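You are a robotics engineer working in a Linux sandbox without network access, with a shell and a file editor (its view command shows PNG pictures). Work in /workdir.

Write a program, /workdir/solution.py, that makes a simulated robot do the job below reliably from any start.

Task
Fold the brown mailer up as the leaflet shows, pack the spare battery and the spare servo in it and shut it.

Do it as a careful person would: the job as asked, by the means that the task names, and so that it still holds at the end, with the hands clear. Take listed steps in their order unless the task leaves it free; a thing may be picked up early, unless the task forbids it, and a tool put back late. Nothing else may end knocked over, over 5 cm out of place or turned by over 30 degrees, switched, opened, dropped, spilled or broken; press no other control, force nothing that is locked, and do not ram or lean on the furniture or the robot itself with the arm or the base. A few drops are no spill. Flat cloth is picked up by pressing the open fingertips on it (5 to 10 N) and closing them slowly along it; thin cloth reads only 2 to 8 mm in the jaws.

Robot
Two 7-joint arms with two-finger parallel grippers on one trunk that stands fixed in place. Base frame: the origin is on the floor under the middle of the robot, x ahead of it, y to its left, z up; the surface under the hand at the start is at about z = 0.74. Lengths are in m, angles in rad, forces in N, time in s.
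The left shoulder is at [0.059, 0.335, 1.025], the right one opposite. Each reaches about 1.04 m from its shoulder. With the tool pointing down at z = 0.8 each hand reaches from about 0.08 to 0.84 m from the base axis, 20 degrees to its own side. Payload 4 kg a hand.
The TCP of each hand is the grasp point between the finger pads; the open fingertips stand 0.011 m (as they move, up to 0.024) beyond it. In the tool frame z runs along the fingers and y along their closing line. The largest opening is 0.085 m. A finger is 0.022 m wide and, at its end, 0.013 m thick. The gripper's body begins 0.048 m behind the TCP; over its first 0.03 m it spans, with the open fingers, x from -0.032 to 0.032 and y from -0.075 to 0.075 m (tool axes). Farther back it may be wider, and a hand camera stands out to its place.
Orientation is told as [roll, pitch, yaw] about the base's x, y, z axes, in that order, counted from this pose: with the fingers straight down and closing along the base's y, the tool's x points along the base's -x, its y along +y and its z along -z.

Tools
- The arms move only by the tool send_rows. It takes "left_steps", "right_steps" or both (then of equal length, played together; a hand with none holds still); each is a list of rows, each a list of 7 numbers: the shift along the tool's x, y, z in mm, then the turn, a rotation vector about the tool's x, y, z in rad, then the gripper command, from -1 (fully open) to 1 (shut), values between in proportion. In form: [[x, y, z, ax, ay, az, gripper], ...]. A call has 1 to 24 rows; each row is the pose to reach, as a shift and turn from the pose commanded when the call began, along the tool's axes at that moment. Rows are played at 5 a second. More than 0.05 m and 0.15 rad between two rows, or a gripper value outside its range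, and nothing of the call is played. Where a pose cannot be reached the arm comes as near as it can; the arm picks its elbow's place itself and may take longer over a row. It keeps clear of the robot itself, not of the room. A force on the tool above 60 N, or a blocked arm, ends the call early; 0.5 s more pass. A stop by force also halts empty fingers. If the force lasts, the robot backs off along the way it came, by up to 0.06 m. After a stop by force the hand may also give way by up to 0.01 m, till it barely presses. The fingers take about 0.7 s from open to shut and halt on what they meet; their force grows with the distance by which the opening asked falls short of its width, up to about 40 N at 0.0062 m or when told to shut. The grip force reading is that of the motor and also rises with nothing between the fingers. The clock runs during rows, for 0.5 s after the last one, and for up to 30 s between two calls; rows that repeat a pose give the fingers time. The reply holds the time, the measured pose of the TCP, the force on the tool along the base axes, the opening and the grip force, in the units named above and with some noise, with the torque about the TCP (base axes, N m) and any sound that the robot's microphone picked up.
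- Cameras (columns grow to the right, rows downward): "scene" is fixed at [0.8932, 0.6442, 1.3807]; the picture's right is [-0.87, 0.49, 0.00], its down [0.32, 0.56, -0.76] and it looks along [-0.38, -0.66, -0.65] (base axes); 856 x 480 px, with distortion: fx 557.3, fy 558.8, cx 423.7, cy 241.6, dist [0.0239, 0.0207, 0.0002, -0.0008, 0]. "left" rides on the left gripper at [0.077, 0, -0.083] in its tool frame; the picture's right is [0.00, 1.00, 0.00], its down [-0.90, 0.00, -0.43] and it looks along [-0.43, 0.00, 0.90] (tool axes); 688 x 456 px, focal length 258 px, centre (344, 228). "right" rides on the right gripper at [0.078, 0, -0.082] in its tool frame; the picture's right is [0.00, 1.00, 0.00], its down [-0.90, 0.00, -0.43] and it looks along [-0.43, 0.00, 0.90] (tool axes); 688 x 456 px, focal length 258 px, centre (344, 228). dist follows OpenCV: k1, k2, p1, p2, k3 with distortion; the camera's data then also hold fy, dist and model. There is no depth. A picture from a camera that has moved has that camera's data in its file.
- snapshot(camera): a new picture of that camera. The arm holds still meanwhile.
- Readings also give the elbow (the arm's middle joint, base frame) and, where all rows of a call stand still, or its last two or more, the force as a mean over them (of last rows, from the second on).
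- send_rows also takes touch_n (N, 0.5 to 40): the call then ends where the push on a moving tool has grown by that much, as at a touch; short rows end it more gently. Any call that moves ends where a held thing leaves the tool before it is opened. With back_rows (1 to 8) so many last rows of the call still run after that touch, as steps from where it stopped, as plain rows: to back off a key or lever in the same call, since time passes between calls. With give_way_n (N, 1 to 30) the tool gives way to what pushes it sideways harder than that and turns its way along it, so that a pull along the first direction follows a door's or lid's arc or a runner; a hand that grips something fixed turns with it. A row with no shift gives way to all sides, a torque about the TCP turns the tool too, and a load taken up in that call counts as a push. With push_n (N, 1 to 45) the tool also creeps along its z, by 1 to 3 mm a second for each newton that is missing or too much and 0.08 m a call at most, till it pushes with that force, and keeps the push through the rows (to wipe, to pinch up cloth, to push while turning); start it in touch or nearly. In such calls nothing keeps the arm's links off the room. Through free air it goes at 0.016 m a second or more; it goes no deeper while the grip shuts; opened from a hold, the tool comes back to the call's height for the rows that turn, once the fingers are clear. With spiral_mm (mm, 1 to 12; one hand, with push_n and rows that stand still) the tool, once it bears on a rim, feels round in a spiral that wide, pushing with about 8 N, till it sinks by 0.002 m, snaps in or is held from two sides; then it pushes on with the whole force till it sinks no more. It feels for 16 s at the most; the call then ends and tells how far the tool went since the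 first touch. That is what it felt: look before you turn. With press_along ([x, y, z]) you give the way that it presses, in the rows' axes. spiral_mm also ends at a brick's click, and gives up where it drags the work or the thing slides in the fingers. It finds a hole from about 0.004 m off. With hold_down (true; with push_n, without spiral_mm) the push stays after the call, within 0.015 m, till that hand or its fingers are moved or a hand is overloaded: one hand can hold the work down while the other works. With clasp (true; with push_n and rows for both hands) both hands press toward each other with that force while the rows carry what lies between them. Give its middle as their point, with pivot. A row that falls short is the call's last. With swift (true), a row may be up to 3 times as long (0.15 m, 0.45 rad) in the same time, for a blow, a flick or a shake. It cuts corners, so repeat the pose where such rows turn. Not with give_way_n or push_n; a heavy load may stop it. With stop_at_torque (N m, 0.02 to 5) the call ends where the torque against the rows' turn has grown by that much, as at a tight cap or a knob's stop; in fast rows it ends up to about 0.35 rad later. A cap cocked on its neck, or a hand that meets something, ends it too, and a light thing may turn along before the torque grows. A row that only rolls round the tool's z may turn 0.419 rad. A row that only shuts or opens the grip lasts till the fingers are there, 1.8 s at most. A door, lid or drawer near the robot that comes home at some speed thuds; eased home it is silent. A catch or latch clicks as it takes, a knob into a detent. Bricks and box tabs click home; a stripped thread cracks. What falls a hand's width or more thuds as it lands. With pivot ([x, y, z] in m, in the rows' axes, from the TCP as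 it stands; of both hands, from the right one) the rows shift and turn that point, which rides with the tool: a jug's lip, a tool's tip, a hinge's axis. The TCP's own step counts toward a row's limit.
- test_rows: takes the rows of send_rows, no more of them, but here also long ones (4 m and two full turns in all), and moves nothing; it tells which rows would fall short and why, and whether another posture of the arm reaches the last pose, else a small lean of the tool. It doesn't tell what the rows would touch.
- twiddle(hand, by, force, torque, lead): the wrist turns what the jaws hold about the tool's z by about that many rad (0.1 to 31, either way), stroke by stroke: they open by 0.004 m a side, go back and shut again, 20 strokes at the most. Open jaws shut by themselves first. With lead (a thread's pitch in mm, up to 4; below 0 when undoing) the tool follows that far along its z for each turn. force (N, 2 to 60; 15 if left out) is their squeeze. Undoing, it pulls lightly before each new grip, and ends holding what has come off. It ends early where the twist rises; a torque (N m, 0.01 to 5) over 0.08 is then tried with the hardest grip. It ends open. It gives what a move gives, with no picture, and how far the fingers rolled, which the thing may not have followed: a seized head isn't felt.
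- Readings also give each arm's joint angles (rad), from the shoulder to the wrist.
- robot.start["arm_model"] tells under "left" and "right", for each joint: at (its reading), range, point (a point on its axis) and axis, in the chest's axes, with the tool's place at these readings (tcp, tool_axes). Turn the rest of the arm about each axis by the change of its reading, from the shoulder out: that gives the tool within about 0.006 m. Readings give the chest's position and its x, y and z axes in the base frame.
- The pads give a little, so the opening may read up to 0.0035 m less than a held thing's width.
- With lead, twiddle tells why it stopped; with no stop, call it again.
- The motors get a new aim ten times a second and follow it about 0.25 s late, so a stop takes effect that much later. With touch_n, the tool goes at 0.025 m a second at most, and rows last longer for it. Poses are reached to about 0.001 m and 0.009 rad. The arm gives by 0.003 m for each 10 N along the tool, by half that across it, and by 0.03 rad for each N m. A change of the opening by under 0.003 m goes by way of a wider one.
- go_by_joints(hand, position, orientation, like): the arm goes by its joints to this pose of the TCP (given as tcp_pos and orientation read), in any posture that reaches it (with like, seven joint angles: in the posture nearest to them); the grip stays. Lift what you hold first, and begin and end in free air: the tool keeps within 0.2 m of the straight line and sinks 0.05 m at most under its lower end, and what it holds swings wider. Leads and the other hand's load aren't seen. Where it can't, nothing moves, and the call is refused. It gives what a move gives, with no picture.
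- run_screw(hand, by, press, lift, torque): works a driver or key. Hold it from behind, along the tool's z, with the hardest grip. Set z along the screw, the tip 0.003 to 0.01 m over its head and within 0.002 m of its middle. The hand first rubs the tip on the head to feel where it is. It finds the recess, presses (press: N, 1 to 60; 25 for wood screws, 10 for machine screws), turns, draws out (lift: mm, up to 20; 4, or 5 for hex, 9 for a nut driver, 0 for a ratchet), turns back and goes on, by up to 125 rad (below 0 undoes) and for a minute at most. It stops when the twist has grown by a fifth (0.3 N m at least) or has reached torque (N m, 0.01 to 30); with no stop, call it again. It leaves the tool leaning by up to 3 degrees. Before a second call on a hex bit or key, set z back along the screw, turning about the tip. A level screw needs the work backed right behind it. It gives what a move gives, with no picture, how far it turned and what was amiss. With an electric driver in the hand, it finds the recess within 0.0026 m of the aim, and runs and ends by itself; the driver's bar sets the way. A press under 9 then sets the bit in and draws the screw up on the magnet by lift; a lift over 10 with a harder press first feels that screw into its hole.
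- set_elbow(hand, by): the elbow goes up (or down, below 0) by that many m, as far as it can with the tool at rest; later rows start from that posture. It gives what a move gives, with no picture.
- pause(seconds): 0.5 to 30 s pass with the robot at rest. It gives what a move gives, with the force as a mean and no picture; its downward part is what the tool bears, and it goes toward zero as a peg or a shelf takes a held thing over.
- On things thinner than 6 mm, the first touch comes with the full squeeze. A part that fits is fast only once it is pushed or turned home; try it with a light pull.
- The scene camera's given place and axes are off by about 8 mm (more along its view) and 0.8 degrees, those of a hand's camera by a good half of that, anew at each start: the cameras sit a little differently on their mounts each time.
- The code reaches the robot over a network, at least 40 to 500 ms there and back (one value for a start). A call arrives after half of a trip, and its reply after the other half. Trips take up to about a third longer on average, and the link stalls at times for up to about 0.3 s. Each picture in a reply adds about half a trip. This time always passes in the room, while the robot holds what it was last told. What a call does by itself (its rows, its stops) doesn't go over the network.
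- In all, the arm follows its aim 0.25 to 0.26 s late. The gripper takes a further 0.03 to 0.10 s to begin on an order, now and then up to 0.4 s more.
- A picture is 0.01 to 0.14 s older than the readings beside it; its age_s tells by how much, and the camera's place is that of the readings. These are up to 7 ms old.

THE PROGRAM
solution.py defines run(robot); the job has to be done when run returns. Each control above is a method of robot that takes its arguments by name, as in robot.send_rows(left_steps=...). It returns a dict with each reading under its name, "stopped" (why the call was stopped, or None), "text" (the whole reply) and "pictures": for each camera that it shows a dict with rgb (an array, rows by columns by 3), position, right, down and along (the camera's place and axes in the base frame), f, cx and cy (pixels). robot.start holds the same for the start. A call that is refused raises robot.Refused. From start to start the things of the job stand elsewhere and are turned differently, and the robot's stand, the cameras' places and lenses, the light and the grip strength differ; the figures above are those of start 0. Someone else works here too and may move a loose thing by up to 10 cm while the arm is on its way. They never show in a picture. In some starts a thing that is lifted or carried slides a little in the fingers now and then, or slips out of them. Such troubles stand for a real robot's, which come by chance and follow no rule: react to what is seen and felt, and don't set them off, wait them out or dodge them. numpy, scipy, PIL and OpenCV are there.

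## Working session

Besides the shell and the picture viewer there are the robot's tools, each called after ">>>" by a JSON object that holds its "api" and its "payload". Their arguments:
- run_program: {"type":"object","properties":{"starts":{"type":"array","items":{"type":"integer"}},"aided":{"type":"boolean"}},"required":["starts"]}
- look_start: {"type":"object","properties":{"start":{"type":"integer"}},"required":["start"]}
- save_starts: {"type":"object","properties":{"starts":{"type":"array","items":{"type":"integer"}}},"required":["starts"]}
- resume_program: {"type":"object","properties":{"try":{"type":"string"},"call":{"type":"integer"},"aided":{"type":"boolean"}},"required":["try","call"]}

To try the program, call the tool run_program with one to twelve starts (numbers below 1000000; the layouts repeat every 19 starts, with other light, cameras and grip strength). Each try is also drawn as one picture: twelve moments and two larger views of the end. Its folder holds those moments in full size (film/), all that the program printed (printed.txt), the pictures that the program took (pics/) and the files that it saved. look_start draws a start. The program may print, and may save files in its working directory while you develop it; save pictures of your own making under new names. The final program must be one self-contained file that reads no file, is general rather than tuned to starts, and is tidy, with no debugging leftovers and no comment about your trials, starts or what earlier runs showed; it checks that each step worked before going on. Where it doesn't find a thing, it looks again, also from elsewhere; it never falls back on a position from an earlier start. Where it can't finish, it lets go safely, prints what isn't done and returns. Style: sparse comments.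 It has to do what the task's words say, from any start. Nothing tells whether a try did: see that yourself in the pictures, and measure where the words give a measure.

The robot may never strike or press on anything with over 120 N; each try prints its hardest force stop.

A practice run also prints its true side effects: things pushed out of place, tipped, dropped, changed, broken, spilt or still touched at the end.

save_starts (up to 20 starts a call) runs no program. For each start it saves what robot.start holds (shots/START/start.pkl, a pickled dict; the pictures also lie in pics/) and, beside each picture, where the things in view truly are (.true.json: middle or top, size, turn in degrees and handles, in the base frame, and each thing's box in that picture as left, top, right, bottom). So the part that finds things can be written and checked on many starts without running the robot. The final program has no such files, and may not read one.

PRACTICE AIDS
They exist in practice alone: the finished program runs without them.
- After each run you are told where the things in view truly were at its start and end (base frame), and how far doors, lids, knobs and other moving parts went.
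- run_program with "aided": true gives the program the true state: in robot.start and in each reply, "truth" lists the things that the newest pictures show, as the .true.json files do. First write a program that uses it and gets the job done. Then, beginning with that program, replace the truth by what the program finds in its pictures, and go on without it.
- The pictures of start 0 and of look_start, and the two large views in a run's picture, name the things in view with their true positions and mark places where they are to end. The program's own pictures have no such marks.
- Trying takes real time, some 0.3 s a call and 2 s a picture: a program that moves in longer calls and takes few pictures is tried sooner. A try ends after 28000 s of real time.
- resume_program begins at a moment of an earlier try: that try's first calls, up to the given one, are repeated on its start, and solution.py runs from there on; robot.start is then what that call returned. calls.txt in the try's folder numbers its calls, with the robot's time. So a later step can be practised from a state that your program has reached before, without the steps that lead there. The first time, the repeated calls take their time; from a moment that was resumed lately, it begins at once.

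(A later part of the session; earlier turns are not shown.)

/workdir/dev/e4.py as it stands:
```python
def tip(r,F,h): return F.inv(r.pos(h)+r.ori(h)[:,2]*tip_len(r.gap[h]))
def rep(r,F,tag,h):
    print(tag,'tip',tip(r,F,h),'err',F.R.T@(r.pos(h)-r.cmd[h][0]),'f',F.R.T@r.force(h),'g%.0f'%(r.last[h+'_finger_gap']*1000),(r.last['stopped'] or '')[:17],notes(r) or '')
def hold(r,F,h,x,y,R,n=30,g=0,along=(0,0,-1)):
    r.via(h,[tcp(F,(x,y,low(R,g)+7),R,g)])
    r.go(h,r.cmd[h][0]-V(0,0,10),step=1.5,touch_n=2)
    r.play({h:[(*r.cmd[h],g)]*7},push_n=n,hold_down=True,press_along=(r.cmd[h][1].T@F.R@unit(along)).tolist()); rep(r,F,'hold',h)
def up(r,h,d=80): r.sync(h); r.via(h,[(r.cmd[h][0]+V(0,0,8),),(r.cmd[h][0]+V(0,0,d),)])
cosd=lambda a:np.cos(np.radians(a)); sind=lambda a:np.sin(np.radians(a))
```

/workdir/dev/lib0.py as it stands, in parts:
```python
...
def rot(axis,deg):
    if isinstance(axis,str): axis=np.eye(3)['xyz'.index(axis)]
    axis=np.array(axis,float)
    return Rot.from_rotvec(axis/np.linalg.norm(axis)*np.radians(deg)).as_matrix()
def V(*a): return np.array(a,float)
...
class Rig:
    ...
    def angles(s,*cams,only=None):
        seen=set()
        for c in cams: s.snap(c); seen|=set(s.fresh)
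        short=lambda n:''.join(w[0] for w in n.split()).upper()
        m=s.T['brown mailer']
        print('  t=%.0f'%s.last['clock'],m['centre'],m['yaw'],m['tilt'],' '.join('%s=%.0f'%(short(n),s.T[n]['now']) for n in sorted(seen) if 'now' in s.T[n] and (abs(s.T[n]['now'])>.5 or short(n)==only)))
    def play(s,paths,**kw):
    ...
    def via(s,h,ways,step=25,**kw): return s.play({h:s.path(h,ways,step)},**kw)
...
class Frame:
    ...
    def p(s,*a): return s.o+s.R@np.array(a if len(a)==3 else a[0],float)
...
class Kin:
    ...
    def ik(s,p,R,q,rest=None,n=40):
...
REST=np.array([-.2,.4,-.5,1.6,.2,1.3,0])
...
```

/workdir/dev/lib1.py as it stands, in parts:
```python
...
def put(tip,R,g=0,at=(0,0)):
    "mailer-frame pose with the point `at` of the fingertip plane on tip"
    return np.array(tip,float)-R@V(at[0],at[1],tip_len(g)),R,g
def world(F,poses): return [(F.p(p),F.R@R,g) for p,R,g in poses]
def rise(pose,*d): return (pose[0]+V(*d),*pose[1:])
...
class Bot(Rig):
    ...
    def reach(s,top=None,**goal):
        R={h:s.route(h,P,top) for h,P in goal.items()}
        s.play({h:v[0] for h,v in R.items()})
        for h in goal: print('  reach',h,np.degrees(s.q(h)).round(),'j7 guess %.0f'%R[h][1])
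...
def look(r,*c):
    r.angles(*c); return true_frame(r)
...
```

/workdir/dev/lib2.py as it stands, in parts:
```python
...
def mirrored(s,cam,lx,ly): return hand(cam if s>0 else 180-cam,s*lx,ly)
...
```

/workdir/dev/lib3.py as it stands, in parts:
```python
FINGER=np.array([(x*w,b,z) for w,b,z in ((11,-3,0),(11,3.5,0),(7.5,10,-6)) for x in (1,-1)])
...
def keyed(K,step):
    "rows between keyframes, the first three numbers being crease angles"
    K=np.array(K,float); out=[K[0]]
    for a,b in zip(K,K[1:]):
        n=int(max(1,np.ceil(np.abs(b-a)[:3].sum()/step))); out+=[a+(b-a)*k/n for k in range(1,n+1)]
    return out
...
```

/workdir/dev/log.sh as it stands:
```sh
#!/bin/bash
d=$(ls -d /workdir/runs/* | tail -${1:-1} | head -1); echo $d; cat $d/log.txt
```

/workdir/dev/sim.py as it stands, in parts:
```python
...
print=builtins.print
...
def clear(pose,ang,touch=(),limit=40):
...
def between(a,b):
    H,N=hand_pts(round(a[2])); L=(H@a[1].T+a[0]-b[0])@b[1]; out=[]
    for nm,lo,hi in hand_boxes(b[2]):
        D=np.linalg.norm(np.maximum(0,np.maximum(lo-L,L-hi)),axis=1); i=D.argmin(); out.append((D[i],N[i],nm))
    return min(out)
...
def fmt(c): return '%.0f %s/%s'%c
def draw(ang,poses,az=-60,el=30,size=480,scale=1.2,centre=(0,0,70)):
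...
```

```bash
cd /workdir; dev/log.sh | grep -v reach; tail -3 runs/040_start18/calls.txt; ls runs/040_start18/pics | tail -8
```

```text
/workdir/runs/040_start18
  t=290 [0.456, 0.015, 0.741] -89.0 0 BW=60 FW=90 LBE=89 LFE=89 LIW=92 LOW=89 LWT=87 RBE=82 RFE=83 ROW=1
pinched tip [-41.3 -46.2  35.9] err [0.7 0.2 0.8] f [-0.4 -0.7 -0.5] g3  
hold tip [-40.6 -45.3  34. ] err [0. 0. 0.] f [-3.4 -3.7 23.8] g3  
  t=306 [0.457, 0.015, 0.742] -89.0 0 BW=60 FW=91 LFE=89 LIW=92 LOW=89 LWT=87 RFE=83 ROW=1
push tip [200.2 -26.4  -0.2] err [ 8.5 -0.4  3.3] f [12.2 -0.9  8.9] g0  
lifted tip [169.8 -25.7  45.4] err [2.8 0.3 4.5] f [ 5.6 -1.1  8.8] g0  
  t=316 [0.458, 0.016, 0.742] -89.0 0 BW=60 FW=90 LFE=89 LIW=92 LOW=89 LWT=87 RFE=83 RIW=29
up tip [38.4  0.3 53.8] err [0.6 0.3 0.2] f [-0.1  0.8  1.4] g0  
  t=326 [0.458, 0.016, 0.742] -89.0 0 BW=60 FW=90 LBE=89 LFE=89 LIW=92 LOW=89 LWT=87 RBE=86 RFE=89 RIW=101 ROW=84 RWT=12
  t=329 [0.458, 0.015, 0.742] -89.0 0 BW=60 FW=90 LBE=89 LFE=89 LIW=92 LOW=89 LWT=87 RFE=86 RIW=50 ROW=43 RWT=1
  t=329 [0.458, 0.015, 0.742] -89.0 0 BW=60 FW=90 LBE=89 LFE=89 LIW=92 LOW=89 LWT=87 RFE=86 RIW=50 ROW=43 RWT=1
iron tip [76.6  0.7 68.8] err [-0.3  0.8  0.9] f [ 0.5 -0.2  1.6] g0  
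  t=332 [0.458, 0.015, 0.742] -89.0 0 FW=90 LBE=89 LFE=89 LIW=92 LOW=89 LWT=87 RBE=89 RFE=89 RIW=59 ROW=89 RWT=3
iron tip [76.6  0.8 64.1] err [-0.4  0.7  4.1] f [-0.2 -0.2  7.7] g0  
  t=334 [0.458, 0.015, 0.741] -89.0 0 FW=90 LBE=89 LFE=89 LIW=92 LOW=89 LWT=87 RBE=87 RFE=89 RIW=84 ROW=86 RWT=8
iron tip [71.1  0.9 63.1] err [-0.9  0.8  8.1] f [ 1.2 -1.6 13.4] g0  
  t=335 [0.458, 0.015, 0.741] -89.0 0 FW=90 LBE=89 LFE=89 LIW=92 LOW=89 LWT=87 RBE=90 RFE=90 RIW=88 ROW=90 RWT=13
iron tip [68.6  1.  60.3] err [-3.4  0.8 10.3] f [-1.3 -0.2 16.6] g0  
  t=336 [0.458, 0.015, 0.741] -89.0 0 FW=90 LBE=89 LFE=89 LIW=92 LOW=89 LWT=87 RBE=89 RFE=89 RIW=72 ROW=89 RWT=50
  t=343 [0.458, 0.015, 0.742] -89.0 0 FW=90 LBE=89 LFE=89 LIW=92 LOW=89 LWT=87 RBE=82 RFE=86 RIW=48 ROW=49 RWT=45
  t=343 [0.458, 0.015, 0.742] -89.0 0 FW=90 LBE=89 LFE=89 LIW=92 LOW=89 LWT=87 RBE=82 RFE=86 RIW=48 ROW=49 RWT=45
roll tip [60.6 -0.3 53.1] err [0.6 0.2 0.5] f [ 1.8 -0.3 -0.8] g40  
  t=348 [0.458, 0.015, 0.742] -89.0 0 FW=90 LBE=89 LFE=89 LIW=92 LOW=89 LWT=87 RBE=89 RFE=89 RIW=50 ROW=89 RWT=45
  (left the tool, row 6)
roll tip [64.   0.2 35.4] err [0.8 0.3 1.7] f [2.2 1.8 3.1] g31  
  t=351 [0.458, 0.015, 0.742] -89.0 0 BW=60 FW=90 LBE=89 LFE=89 LIW=92 LOW=89 LWT=87 RBE=90 RFE=90 RIW=72 ROW=90 RWT=63
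roll tip [69.9  0.5 28.2] err [0.5 0.5 0.6] f [2.1 0.3 0.1] g19  
  t=353 [0.458, 0.015, 0.742] -89.0 0 BW=60 FW=90 LBE=89 LFE=89 LIW=92 LOW=89 LWT=87 RBE=90 RFE=90 RIW=89 ROW=90 RWT=72
roll tip [74.9  0.5 28.1] err [-0.4  0.5  1.6] f [0.7 2.5 1.5] g10  
  t=354 [0.458, 0.015, 0.742] -89.0 0 BW=60 FW=90 LBE=89 LFE=89 LIW=92 LOW=89 LWT=87 RBE=89 RFE=90 RIW=110 ROW=90 RWT=70
roll tip [74.8  0.4 26.9] err [-0.6  0.4  6.4] f [ 2.9 -1.2 12. ] g10  
  t=355 [0.458, 0.015, 0.741] -89.0 0 BW=60 FW=90 LBE=89 LFE=89 LIW=92 LOW=89 LWT=87 RBE=89 RFE=89 RIW=102 ROW=90 RWT=79
roll tip [74.7  0.9 21.2] err [-0.8  0.8  6.7] f [ 2.3 -1.2 13. ] g10  ['heard: click']
  t=356 [0.458, 0.015, 0.741] -89.0 0 BW=60 FW=90 LBE=89 LFE=89 LIW=92 LOW=89 LWT=87 RBE=90 RFE=90 RIW=99 ROW=90 RWT=81
roll tip [74.8  1.  16.3] err [-0.8  0.9  6.8] f [ 1.7 -1.  11.5] g10  
  t=358 [0.458, 0.015, 0.741] -89.0 0 BW=60 FW=90 LBE=89 LFE=89 LIW=92 LOW=89 LWT=87 RBE=89 RFE=89 RIW=99 ROW=90 RWT=82
  t=360 [0.458, 0.015, 0.742] -89.0 0 FW=90 LBE=89 LFE=89 LIW=92 LOW=89 LWT=87 RBE=89 RFE=89 RIW=98 ROW=90 RWT=81
  t=360 [0.458, 0.015, 0.742] -89.0 0 FW=90 LBE=89 LFE=89 LIW=92 LOW=89 LWT=87 RBE=89 RFE=89 RIW=98 ROW=90 RWT=81
hold tip [72.6  0.6 57.1] err [0. 0. 0.] f [ 3.7 -6.7 24.4] g0  
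  t=365 [0.459, 0.015, 0.741] -89.0 0 FW=90 LBE=89 LFE=89 LIW=92 LOW=89 LWT=87 RBE=90 RFE=90 RIW=91 ROW=90 RWT=88
  t=366 [0.459, 0.015, 0.742] -89.0 0 FW=90 LBE=89 LFE=89 LIW=92 LOW=89 LWT=87 RBE=89 RFE=89 RIW=91 ROW=90 RWT=88
  t=369 [0.457, 0.022, 0.741] -89.0 0 FW=90 LBE=89 LFE=89 LIW=92 LOW=89 LWT=87 RBE=89 RFE=89 RIW=91 ROW=89 RWT=88
238 369.2 s snapshot
239 369.3 s snapshot
240 369.5 s snapshot
282_right.json
282_right.png
285_left.json
285_left.png
286_right.json
286_right.png
287_scene.json
287_scene.png
```

```bash
cd /workdir; cat > tmp/m.py <<'E'
import sys,cv2,numpy as np
fs=sys.argv[1:]; ims=[cv2.imread(f) for f in fs]
h=max(i.shape[0] for i in ims); w=max(i.shape[1] for i in ims)
ims=[cv2.copyMakeBorder(i,0,h-i.shape[0],0,w-i.shape[1],cv2.BORDER_CONSTANT) for i in ims]
if len(ims)%2: ims.append(ims[0]*0)
cv2.imwrite('/workdir/tmp/a.png',np.vstack([np.hstack(ims[i:i+2]) for i in range(0,len(ims),2)]))
E
python3 tmp/m.py runs/040_start18/pics/{282_right,285_left,286_right,287_scene}.png
```

```text
(no output)
```

View /workdir/tmp/a.png

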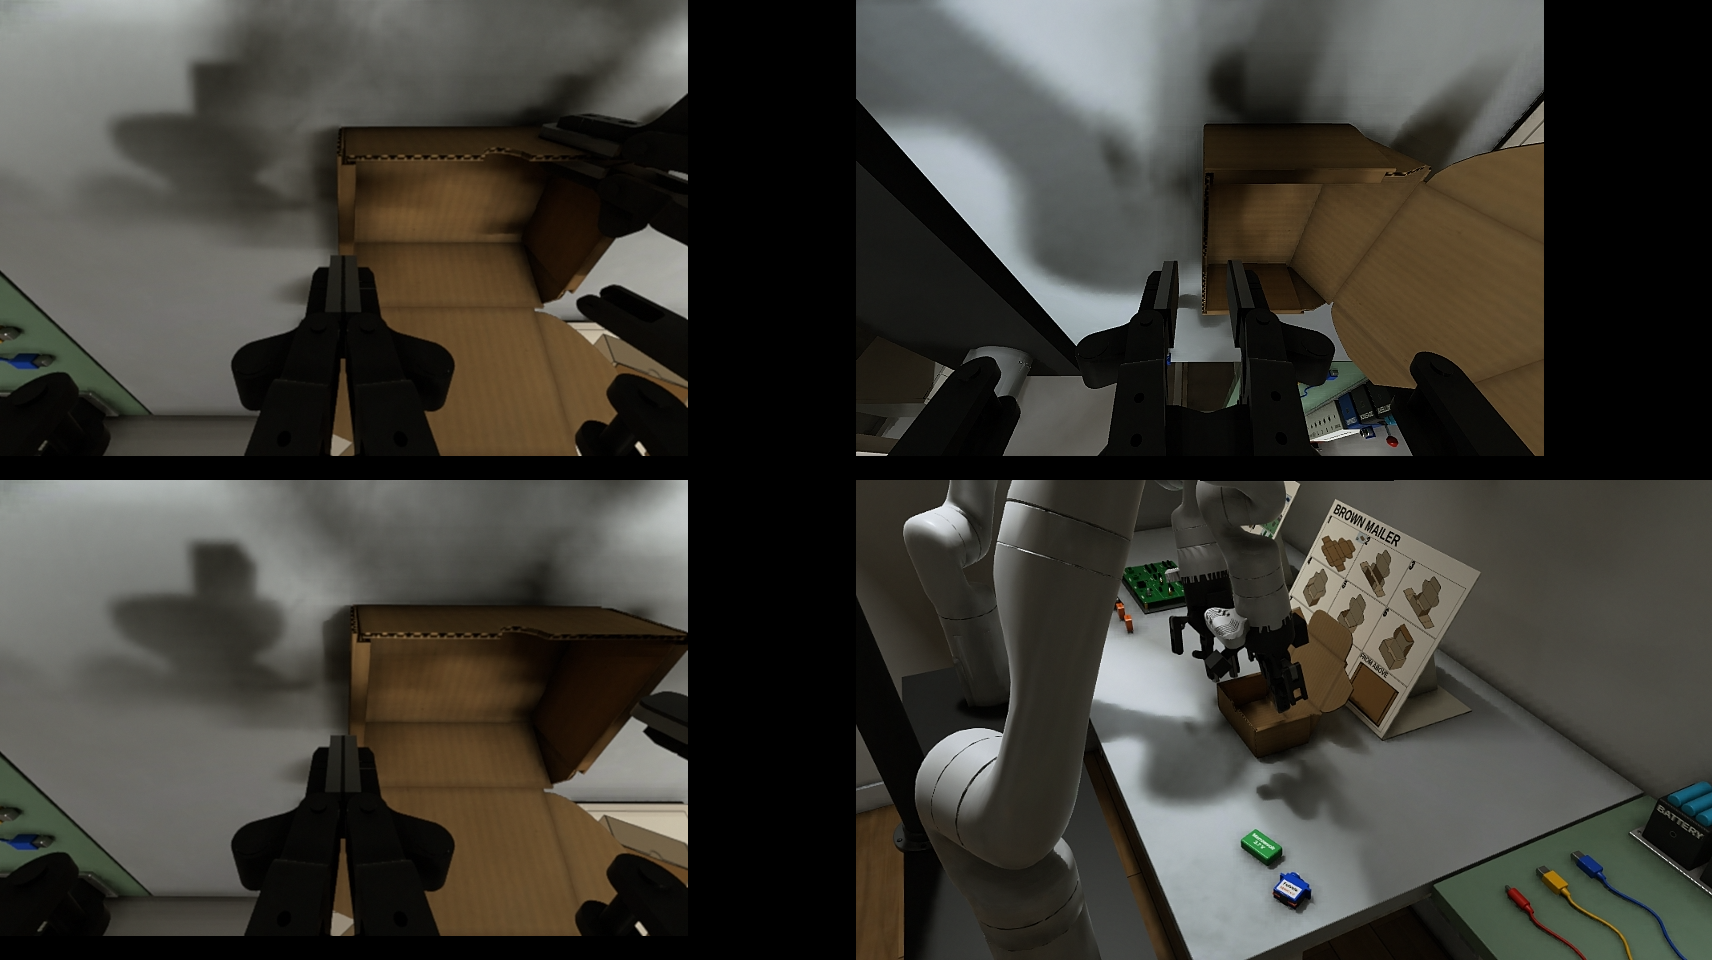

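```bash
cd /workdir
cat tmp/t.py | head -30
cat > dev/lib4.py <<'E'
def lid_frame(b,l):
    u=lambda a:Y*cosd(a)+Z*sind(a)
    return V(0,46.5,1.5)+53.1*u(b),u(b+l),u(b+l+90)
def wing_pose(s,b,l,a,g=None,rad=31,d=52,lean=60):
    B,u,n=lid_frame(b,l); R=rot('x',b+l-90)@mirrored(s,180,lean,0); k=np.sign(R[:,1]@n)
    m=s*X*sind(a)-n*cosd(a); pts=(FINGER*V(1,k,1))@R.T
    c=B+d*u+s*67.3*X+rad*(s*X*cosd(a)+n*sind(a))+m*(1.5-(pts@m).min())
    if g is None: g=(c-B)@n-3+1.5
    g=4*round(g/4)
    return put(c,R,g,(0,k*(g/2+3)))
def pinch_side(r,F,s,n=20,top=None,**other):
    h='right' if s>0 else 'left'; R=mirrored(s,270,0,-22)
    P=lambda z,g:(put((s*74.8,-18-(z-35)*.4,z),R)[0],R,g)
    r.reach(top,**{h:world(F,[P(75,32)])[0]},**other)
    r.via(h,world(F,[P(35,32),P(35,32),P(35,0),P(35,0)])); rep(r,F,'pinched',h)
    r.play({h:[(*r.cmd[h],0)]*7},push_n=n,hold_down=True,press_along=(r.cmd[h][1].T@-Z).tolist()); rep(r,F,'hold',h)
E
cat > tmp/t.py <<'E'
exec(open('/workdir/dev/sim.py').read())
for f in ('lib1','lib2','lib3','lib4'): exec(open('/workdir/dev/%s.py'%f).read())
base=dict(front=90,**{k+t:90 for k in ('ear_f','ear_b','outer','top','inner') for t in ('_l','_r')})
R=mirrored(-1,270,0,-22); H=(put((-74.8,-18,35),R)[0],R,10)
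ims=[]
F=Frame(457,20,-90); q=REST.copy()
for b,l,a,g in [(60,1,0,44),(90,8,15,44),(90,12,45,44),(90,8,80,44),(88,3,100,None),(88,0,130,None),(88,0,160,None)]:
    P=wing_pose(1,b,l,a,g); ang=dict(base,back=b,lid=l,wing_r=a,wing_l=100)
    q,e=KIN['right'].ik(F.p(P[0]),F.R@P[1],q,REST)
    print(b,l,a,P[0],P[2],fmt(clear(P,ang,('wing_r','lid'))),'|',fmt(clear(H,ang,('outer_l','inner_l','top_l','ear_f_l'))),'|',fmt(between(P,H)),np.degrees(q),'%.3f'%e)
    ims.append(draw(ang,[P,H],az=-70,el=50,centre=(30,0,100)))
cv2.imwrite('/workdir/tmp/a.png',np.vstack([np.hstack(ims[:3]),np.hstack(ims[4:7])]))
E
python3 tmp/t.py
```

```text
exec(open('/workdir/dev/sim.py').read())
for f in ('lib1','lib2','lib3'): exec(open('/workdir/dev/%s.py'%f).read())
print=builtins.print
s=-1; H=put((-s*42,-46.5,33),mirrored(-s,0,20,0))
ims=[]
for a in (20,50,92,123,150,180,205,230,255):
    P,(o,t,i)=roll(s,a); A=dict(front=90,back=85,ear_f_l=90,ear_b_l=90,ear_f_r=90,ear_b_r=90,outer_l=o,top_l=t,inner_l=i)
    print(a,P[0]+P[1][:,2]*tip_len(P[2]),fmt(clear(P,A,('inner_l',))),fmt(between(P,H)))
    ims.append(draw(A,[P],az=-90,el=2,size=300,scale=1.3,centre=(-90,0,80)))
cv2.imwrite('/workdir/tmp/a.png',np.vstack([np.hstack(ims[i:i+3]) for i in (0,3,6)]))
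60 1 0 [117.2 135.5  84.8] 44 19 knuckle/wing_r | 7 pad/front | 161 back/link [-18.3  72.7 -33.   67.3 -30.7  69.6  91.4] 0.000
90 8 15 [118.9  64.9 120.7] 44 21 knuckle/wing_r | 7 pad/front | 113 pad/link [-25.4  54.2 -31.2 107.  -59.8  42.2 152.4] 0.000
90 12 45 [113.7  41.9 117.9] 44 27 knuckle/wing_r | 4 body/wing_l | 97 pad/link [-24.3  52.4 -28.8 113.7 -70.3  41.1 167.1] 0.000
90 8 80 [ 99.   33.6 116.3] 44 34 pad/tuck | 7 pad/front | 81 pad/link [-23.   52.8 -30.  113.4 -68.8  40.  161.4] 0.000
88 3 100 [ 89.3  34.4 117.9] 32 24 pad/tuck | 7 pad/front | 74 pad/link [-22.1  53.9 -31.6 109.6 -61.   40.9 146.7] 0.000
88 0 130 [ 73.5  38.9 118.7] 28 12 knuckle/lid | 7 pad/front | 65 pad/link [-20.7  55.  -33.3 107.  -58.   40.4 139.7] 0.000
88 0 160 [ 61.2  45.2 118.8] 16 2 knuckle/lid | 7 pad/front | 65 back/link [-19.7  55.8 -34.5 105.6 -57.4  39.1 137.9] 0.000
```

View /workdir/tmp/a.png

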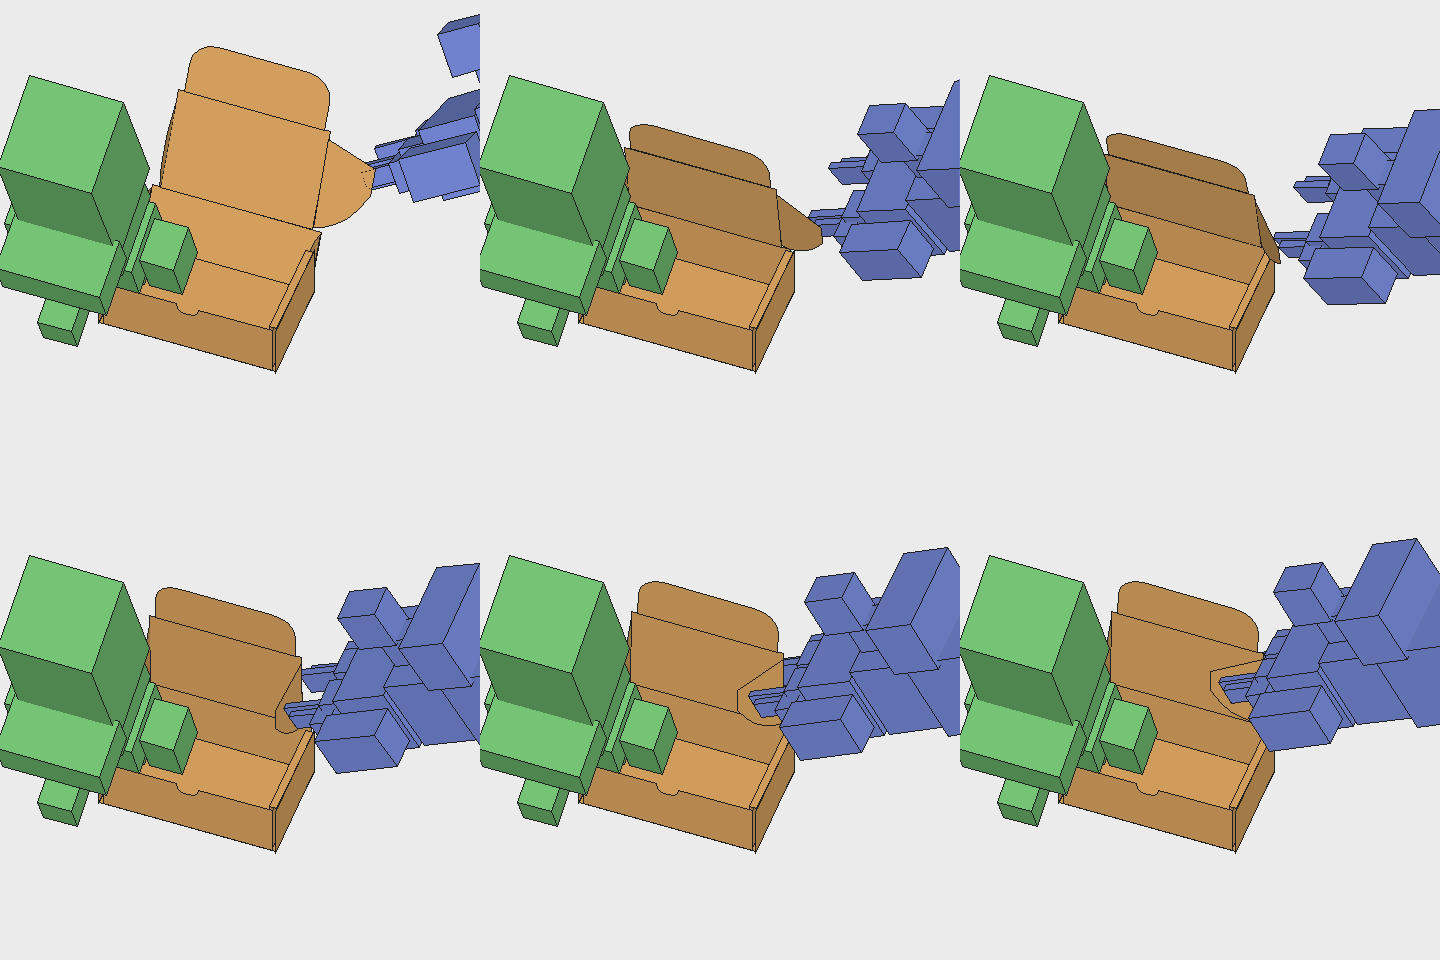

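```bash
cd /workdir; python3 - <<'E'
import json,glob
for k in range(19):
    T={}
    for f in glob.glob(f'shots/{k}/pics/*.true.json'):
        d=json.load(open(f)); d=d if isinstance(d,list) else d.get('things',d)
        for t in d: T[t['name']]=t
    t=T.get('mailer leaflet'); print(k,{a:b for a,b in t.items() if a not in('box','name')} if t else [n for n in T if 'mailer' not in n])
E
```

```text
0 ['spare battery', 'spare servo', 'red plug', 'yellow plug', 'blue plug']
1 {'centre': [0.739, -0.023, 0.873], 'size': [0.42, 0.193, 0.265], 'yaw': -87.0, 'tilt': 0, 'foot_top_z': [0.74, 1.005]}
2 {'centre': [0.705, 0.079, 0.873], 'size': [0.42, 0.193, 0.265], 'yaw': -75.0, 'tilt': 0, 'foot_top_z': [0.74, 1.005]}
3 ['spare battery', 'spare servo', 'plug-in relay']
4 {'centre': [0.736, 0.175, 0.873], 'size': [0.42, 0.193, 0.265], 'yaw': -79.0, 'tilt': 0, 'foot_top_z': [0.74, 1.005]}
5 ['spare battery', 'spare servo']
6 ['spare battery', 'spare servo', 'plug-in relay']
7 ['spare battery', 'spare servo']
8 {'centre': [0.764, 0.077, 0.873], 'size': [0.42, 0.193, 0.265], 'yaw': -82.0, 'tilt': 0, 'foot_top_z': [0.74, 1.005]}
9 ['spare battery', 'spare servo', 'red plug']
10 {'centre': [0.759, 0.074, 0.873], 'size': [0.42, 0.193, 0.265], 'yaw': -84.0, 'tilt': 0, 'foot_top_z': [0.74, 1.005]}
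11 ['spare battery', 'spare servo', 'plug-in relay', 'push-on knob']
12 ['spare battery', 'spare servo']
13 {'centre': [0.708, 0.226, 0.873], 'size': [0.42, 0.193, 0.265], 'yaw': -77.0, 'tilt': 0, 'foot_top_z': [0.74, 1.005]}
14 ['spare battery', 'spare servo']
15 {'centre': [0.749, 0.223, 0.873], 'size': [0.42, 0.193, 0.265], 'yaw': -99.0, 'tilt': 0, 'foot_top_z': [0.74, 1.005]}
16 ['spare battery', 'spare servo']
17 ['spare battery', 'spare servo', 'plug-in relay', 'push-on knob']
18 ['spare battery', 'spare servo']
```

```bash
cd /workdir; cat > dev/e18.py <<'E'
def wing(r,F,s):
    h='right' if s>0 else 'left'
    b,l=r.T['back wall']['now'],r.T['lid']['now']
    P0=wing_pose(s,b,l,0,44); n=lid_frame(b,l)[2]
    pinch_side(r,F,-s,top=930,**{h:world(F,[rise(P0,s*70,0,30)])[0]}); F=look(r,h)
    K=[(b,l,0),(78,5,8),(90,8,15),(90,12,45),(90,8,80),(88,3,100),(88,0,130),(88,0,160)]
    r.via(h,world(F,[rise(P0,*(s*30*X-10*n)),rise(P0,*(-10*n))]))
    for k in range(len(K)-1):
        r.via(h,world(F,[wing_pose(s,*q,44 if q[2]<85 else None) for q in keyed(K[k:k+2],8)])); rep(r,F,'wing',h); r.angles(h)
    r.robot.pause(seconds=3)
    r.via(h,world(F,[wing_pose(s,88,0,a,None if a>95 else 48) for a in (150,135,120,105,90,75)]+[rise(wing_pose(s,88,0,75,48),s*50,0,20)])); r.angles(h,'scene')
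def run(robot):
    r=Bot(robot); F=look(r,'left','right','scene')
    r.T.setdefault('lid',{'now':1})
    wing(r,F,1)
E
cat dev/lib0.py dev/e4.py dev/lib1.py dev/lib2.py dev/lib3.py dev/lib4.py dev/e18.py > solution.py; tail -5 runs/040_start18/calls.txt
```

```text
236 366.5 s snapshot
237 369.1 s send_rows
238 369.2 s snapshot
239 369.3 s snapshot
240 369.5 s snapshot
```

>>> {"api": "resume_program", "payload": {"try": "040_start18", "call": 237, "aided": true}}

```text
start 18: the program crashed; ended at 369 s after 3 calls; force stops 0; side effects: none; picture: runs/041_start18/film.png
truly, at the start (base frame, m): brown mailer middle [0.322, -0.01, 0.741], turned -124.0 degrees; spare battery middle [0.336, -0.24, 0.748], turned -69.0 degrees; brown mailer inside top [0.325, -0.012, 0.743], turned -124.0 degrees; spare servo middle [0.341, -0.321, 0.749], turned -61.0 degrees; brown mailer left outer wall middle [0.38, 0.077, 0.741], turned to -0.0 degrees (shut 90.0, open 0.0); brown mailer left back ear middle [0.434, 0.029, 0.741], turned to 0.0 degrees (shut 90.0, open 0.0); brown mailer back wall middle [0.383, -0.051, 0.741], turned to -0.0 degrees (shut 90.0, open 0.0); brown mailer left wall top middle [0.397, 0.102, 0.741], turned to -0.0 degrees (shut 90.0, open 0.0); brown mailer left front ear middle [0.315, 0.108, 0.741], turned to -0.0 degrees (shut 90.0, open 0.0); brown mailer left inner wall middle [0.413, 0.126, 0.741], turned to -0.0 degrees (shut 90.0, open 0.0); brown mailer front wall middle [0.262, 0.03, 0.741], turned to 0.0 degrees (shut 90.0, open 0.0); brown mailer left lid wing middle [0.49, -0.019, 0.741], turned to 0.0 degrees (shut 90.0, open 0.0); brown mailer lid middle [0.442, -0.091, 0.741], turned to -0.0 degrees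 (shut 90.0, open 0.0); brown mailer right back ear middle [0.329, -0.129, 0.741], turned to 0.0 degrees (shut 90.0, open 0.0); brown mailer right outer wall middle [0.264, -0.097, 0.741], turned to -0.0 degrees (shut 90.0, open 0.0); brown mailer right front ear middle [0.21, -0.049, 0.741], turned to -0.0 degrees (shut 90.0, open 0.0)
truly, at the end (base frame, m): brown mailer middle [0.457, 0.022, 0.741], turned -90.0 degrees; spare battery middle [0.336, -0.24, 0.748], turned -69.0 degrees; brown mailer inside top [0.461, 0.022, 0.743], turned -90.0 degrees; spare servo middle [0.341, -0.321, 0.749], turned -61.0 degrees; brown mailer right wall top middle [0.457, -0.053, 0.795], turned to 87.2 degrees (shut 90.0, open 0.0); brown mailer right inner wall middle [0.457, -0.049, 0.769], turned to 92.0 degrees (shut 90.0, open 0.0); brown mailer right outer wall middle [0.457, -0.056, 0.768], turned to 89.4 degrees (shut 90.0, open 0.0); brown mailer left wall top middle [0.457, 0.097, 0.795], turned to 87.2 degrees (shut 90.0, open 0.0); brown mailer right front ear middle [0.43, -0.053, 0.767], turned to 89.3 degrees (shut 90.0, open 0.0); brown mailer right back ear middle [0.499, -0.053, 0.773], turned to 89.1 degrees (shut 90.0, open 0.0); brown mailer left front ear middle [0.43, 0.097, 0.767], turned to 89.4 degrees (shut 90.0, open 0.0); brown mailer front wall middle [0.41, 0.022, 0.768], turned to 89.6 degrees (shut 90.0, open 0.0); brown mailer left inner wall middle [0.457, 0.094, 0.769], turned to 92.0 degrees (shut 90.0, open 0.0); brown mailer left outer wall middle [0.457, 0.101, 0.768], turned to 89.4 degrees (shut 90.0, open 0.0); brown mailer right lid wing middle [0.552, -0.064, 0.827], turned to 0.4 degrees (shut 90.0, open 0.0); brown mailer left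 back ear middle [0.499, 0.097, 0.773], turned to 89.4 degrees (shut 90.0, open 0.0)
truly, parts that move: brown mailer left outer wall turns from 90 (shut) to 0 (open) degrees: -0 at the start, -0 to 89.5 on the way, 89.4 at the end; brown mailer left back ear turns from 90 (shut) to 0 (open) degrees: 0 at the start, 0 to 89.4 on the way, 89.4 at the end; brown mailer back wall turns from 90 (shut) to 0 (open) degrees: -0 at the start, -0 to 60 on the way, 60 at the end; brown mailer left wall top turns from 90 (shut) to 0 (open) degrees: -0 at the start, -0 to 87.3 on the way, 87.2 at the end; brown mailer left front ear turns from 90 (shut) to 0 (open) degrees: -0 at the start, -0 to 89.4 on the way, 89.4 at the end; brown mailer left inner wall turns from 90 (shut) to 0 (open) degrees: -0 at the start, -0 to 92 on the way, 92 at the end; brown mailer front wall turns from 90 (shut) to 0 (open) degrees: 0 at the start, 0 to 90.6 on the way, 89.6 at the end; brown mailer left lid wing turns from 90 (shut) to 0 (open) degrees: 0 at the start, 0 to 0.1 on the way, 0.1 at the end
Traceback (most recent call last):
  File "solution.py", line 391, in run
    wing(r,F,1)
    ~~~~^^^^^^^
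  File "solution.py", line 379, in wing
    b,l=r.T['back wall']['now'],r.T['lid']['now']
        ~~~^^^^^^^^^^^^^
KeyError: 'back wall'
```

```bash
cd /workdir; sed -i "s/    r.T.setdefault('lid',{'now':1})/    r.T.setdefault('lid',{'now':1,'at':0}); r.T.setdefault('back wall',{'now':60,'at':0})/" dev/e18.py
cat dev/lib0.py dev/e4.py dev/lib1.py dev/lib2.py dev/lib3.py dev/lib4.py dev/e18.py > solution.py
```

```text
(no output)
```

>>> {"api": "resume_program", "payload": {"try": "040_start18", "call": 237, "aided": true}}

```text
start 18: the program ran to its end; ended at 404 s after 27 calls; force stops 0; side effects: mailer left side is still touched; mailer left inner is still touched; picture: runs/042_start18/film.png
truly, at the start (base frame, m): brown mailer middle [0.322, -0.01, 0.741], turned -124.0 degrees; spare battery middle [0.336, -0.24, 0.748], turned -69.0 degrees; brown mailer inside top [0.325, -0.012, 0.743], turned -124.0 degrees; spare servo middle [0.341, -0.321, 0.749], turned -61.0 degrees; brown mailer left outer wall middle [0.38, 0.077, 0.741], turned to -0.0 degrees (shut 90.0, open 0.0); brown mailer left back ear middle [0.434, 0.029, 0.741], turned to 0.0 degrees (shut 90.0, open 0.0); brown mailer back wall middle [0.383, -0.051, 0.741], turned to -0.0 degrees (shut 90.0, open 0.0); brown mailer left wall top middle [0.397, 0.102, 0.741], turned to -0.0 degrees (shut 90.0, open 0.0); brown mailer left front ear middle [0.315, 0.108, 0.741], turned to -0.0 degrees (shut 90.0, open 0.0); brown mailer left inner wall middle [0.413, 0.126, 0.741], turned to -0.0 degrees (shut 90.0, open 0.0); brown mailer front wall middle [0.262, 0.03, 0.741], turned to 0.0 degrees (shut 90.0, open 0.0); brown mailer left lid wing middle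 [0.49, -0.019, 0.741], turned to 0.0 degrees (shut 90.0, open 0.0); brown mailer lid middle [0.442, -0.091, 0.741], turned to -0.0 degrees (shut 90.0, open 0.0); brown mailer right back ear middle [0.329, -0.129, 0.741], turned to 0.0 degrees (shut 90.0, open 0.0); brown mailer right outer wall middle [0.264, -0.097, 0.741], turned to -0.0 degrees (shut 90.0, open 0.0); brown mailer right front ear middle [0.21, -0.049, 0.741], turned to -0.0 degrees (shut 90.0, open 0.0)
truly, at the end (base frame, m): brown mailer middle [0.459, 0.02, 0.741], turned -90.0 degrees; spare battery middle [0.336, -0.24, 0.748], turned -69.0 degrees; brown mailer inside top [0.463, 0.02, 0.743], turned -90.0 degrees; spare servo middle [0.341, -0.321, 0.749], turned -61.0 degrees; brown mailer left wall top middle [0.459, 0.094, 0.795], turned to 88.0 degrees (shut 90.0, open 0.0); brown mailer left front ear middle [0.432, 0.095, 0.767], turned to 89.5 degrees (shut 90.0, open 0.0); brown mailer left inner wall middle [0.459, 0.091, 0.769], turned to 92.5 degrees (shut 90.0, open 0.0); brown mailer left outer wall middle [0.459, 0.098, 0.768], turned to 90.1 degrees (shut 90.0, open 0.0); brown mailer left back ear middle [0.497, 0.095, 0.772], turned to 89.6 degrees (shut 90.0, open 0.0); brown mailer front wall middle [0.413, 0.019, 0.768], turned to 89.5 degrees (shut 90.0, open 0.0); brown mailer right lid wing middle [0.531, -0.052, 0.838], turned to 75.4 degrees (shut 90.0, open 0.0); brown mailer back wall middle [0.517, 0.02, 0.766], turned to 65.8 degrees (shut 90.0, open 0.0); brown mailer left lid wing middle [0.547, 0.106, 0.83], turned to 0.1 degrees (shut 90.0, open 0.0); brown mailer right wall top middle [0.46, -0.056, 0.795], turned to 87.1 degrees (shut 90.0, open 0.0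); brown mailer right back ear middle [0.498, -0.055, 0.772], turned to 89.1 degrees (shut 90.0, open 0.0); brown mailer right outer wall middle [0.46, -0.059, 0.768], turned to 89.4 degrees (shut 90.0, open 0.0)
truly, parts that move: brown mailer left outer wall turns from 90 (shut) to 0 (open) degrees: -0 at the start, -0 to 90.5 on the way, 90.1 at the end; brown mailer left back ear turns from 90 (shut) to 0 (open) degrees: 0 at the start, 0 to 90 on the way, 89.6 at the end; brown mailer back wall turns from 90 (shut) to 0 (open) degrees: -0 at the start, -0 to 65.9 on the way, 65.8 at the end; brown mailer left wall top turns from 90 (shut) to 0 (open) degrees: -0 at the start, -0 to 88 on the way, 88 at the end; brown mailer left front ear turns from 90 (shut) to 0 (open) degrees: -0 at the start, -0 to 89.8 on the way, 89.5 at the end; brown mailer left inner wall turns from 90 (shut) to 0 (open) degrees: -0 at the start, -0 to 93.2 on the way, 92.5 at the end; brown mailer front wall turns from 90 (shut) to 0 (open) degrees: 0 at the start, 0 to 89.6 on the way, 89.5 at the end; brown mailer left lid wing turns from 90 (shut) to 0 (open) degrees: 0 at the start, 0 to 0.1 on the way, 0.1 at the end
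```

```bash
cd /workdir; dev/log.sh | sed -E 's/ (FW|L.E|R.E|.IW|.OW|.WT)=[0-9]+//g'; ls runs/042_start18/pics | tail -12
```

```text
/workdir/runs/042_start18
  t=369 [0.457, 0.022, 0.741] -90.0 0
  reach left [ 50.  27.   6. 125.  45.  17.  94.] j7 guess 135
  reach right [-16.  67. -13.  66. -44.  85.  99.] j7 guess 82
pinched tip [-73.1 -17.7  34.8] err [ 1.8  0.4 -0.2] f [-0.6  0.5  0.5] g9  
hold tip [-72.6 -17.4  34.5] err [0. 0. 0.] f [-2.4 -3.  20.4] g9  
  t=383 [0.458, 0.02, 0.741] -90.0 0 BW=60
wing tip [101.7  95.7 101.5] err [2.2 0.1 0.3] f [-0.2  1.6 -1.2] g45  
  t=386 [0.456, 0.018, 0.743] -92.0 1 BW=66 L=13 RLW=22 TF=5
wing tip [100.9  66.  110.1] err [ 0.9 -0.4  0.2] f [ 0.1 -0.2  0.2] g44  
  t=388 [0.458, 0.02, 0.742] -90.0 0 BW=66 RLW=26
wing tip [ 96.9  44.9 108.7] err [2.2 0.7 1.4] f [ 1.8  1.4 -0.3] g45  
  t=390 [0.458, 0.02, 0.741] -90.0 0 RLW=45
wing tip [ 83.2  35.4 105.8] err [3.2 0.4 0.2] f [2.  0.8 1.1] g45  
  t=392 [0.458, 0.02, 0.742] -90.0 0 RLW=72
wing tip [ 70.8  34.8 107.2] err [1.6 0.3 0.9] f [1.6 0.  0.4] g32  
  t=394 [0.458, 0.02, 0.742] -90.0 0 RLW=93
wing tip [ 54.4  38.  107.7] err [ 1.2 -0.7  0.6] f [1.5 0.1 0. ] g28  
  t=396 [0.459, 0.02, 0.742] -90.0 1 RLW=118
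wing tip [ 40.6  44.6 106.8] err [ 0.3 -0.1  0.2] f [ 1.2 -0.5 -0.2] g16  
  t=398 [0.459, 0.02, 0.742] -90.0 1 L=-2 RLW=133 TF=5
  t=404 [0.459, 0.02, 0.742] -90.0 0 BW=66 RLW=75
304_right.json
304_right.png
306_right.json
306_right.png
308_right.json
308_right.png
310_right.json
310_right.png
313_right.json
313_right.png
314_scene.json
314_scene.png
```

```bash
cd /workdir; python3 tmp/m.py runs/042_start18/pics/{304_right,310_right,313_right,314_scene}.png
```

```text
(no output)
```

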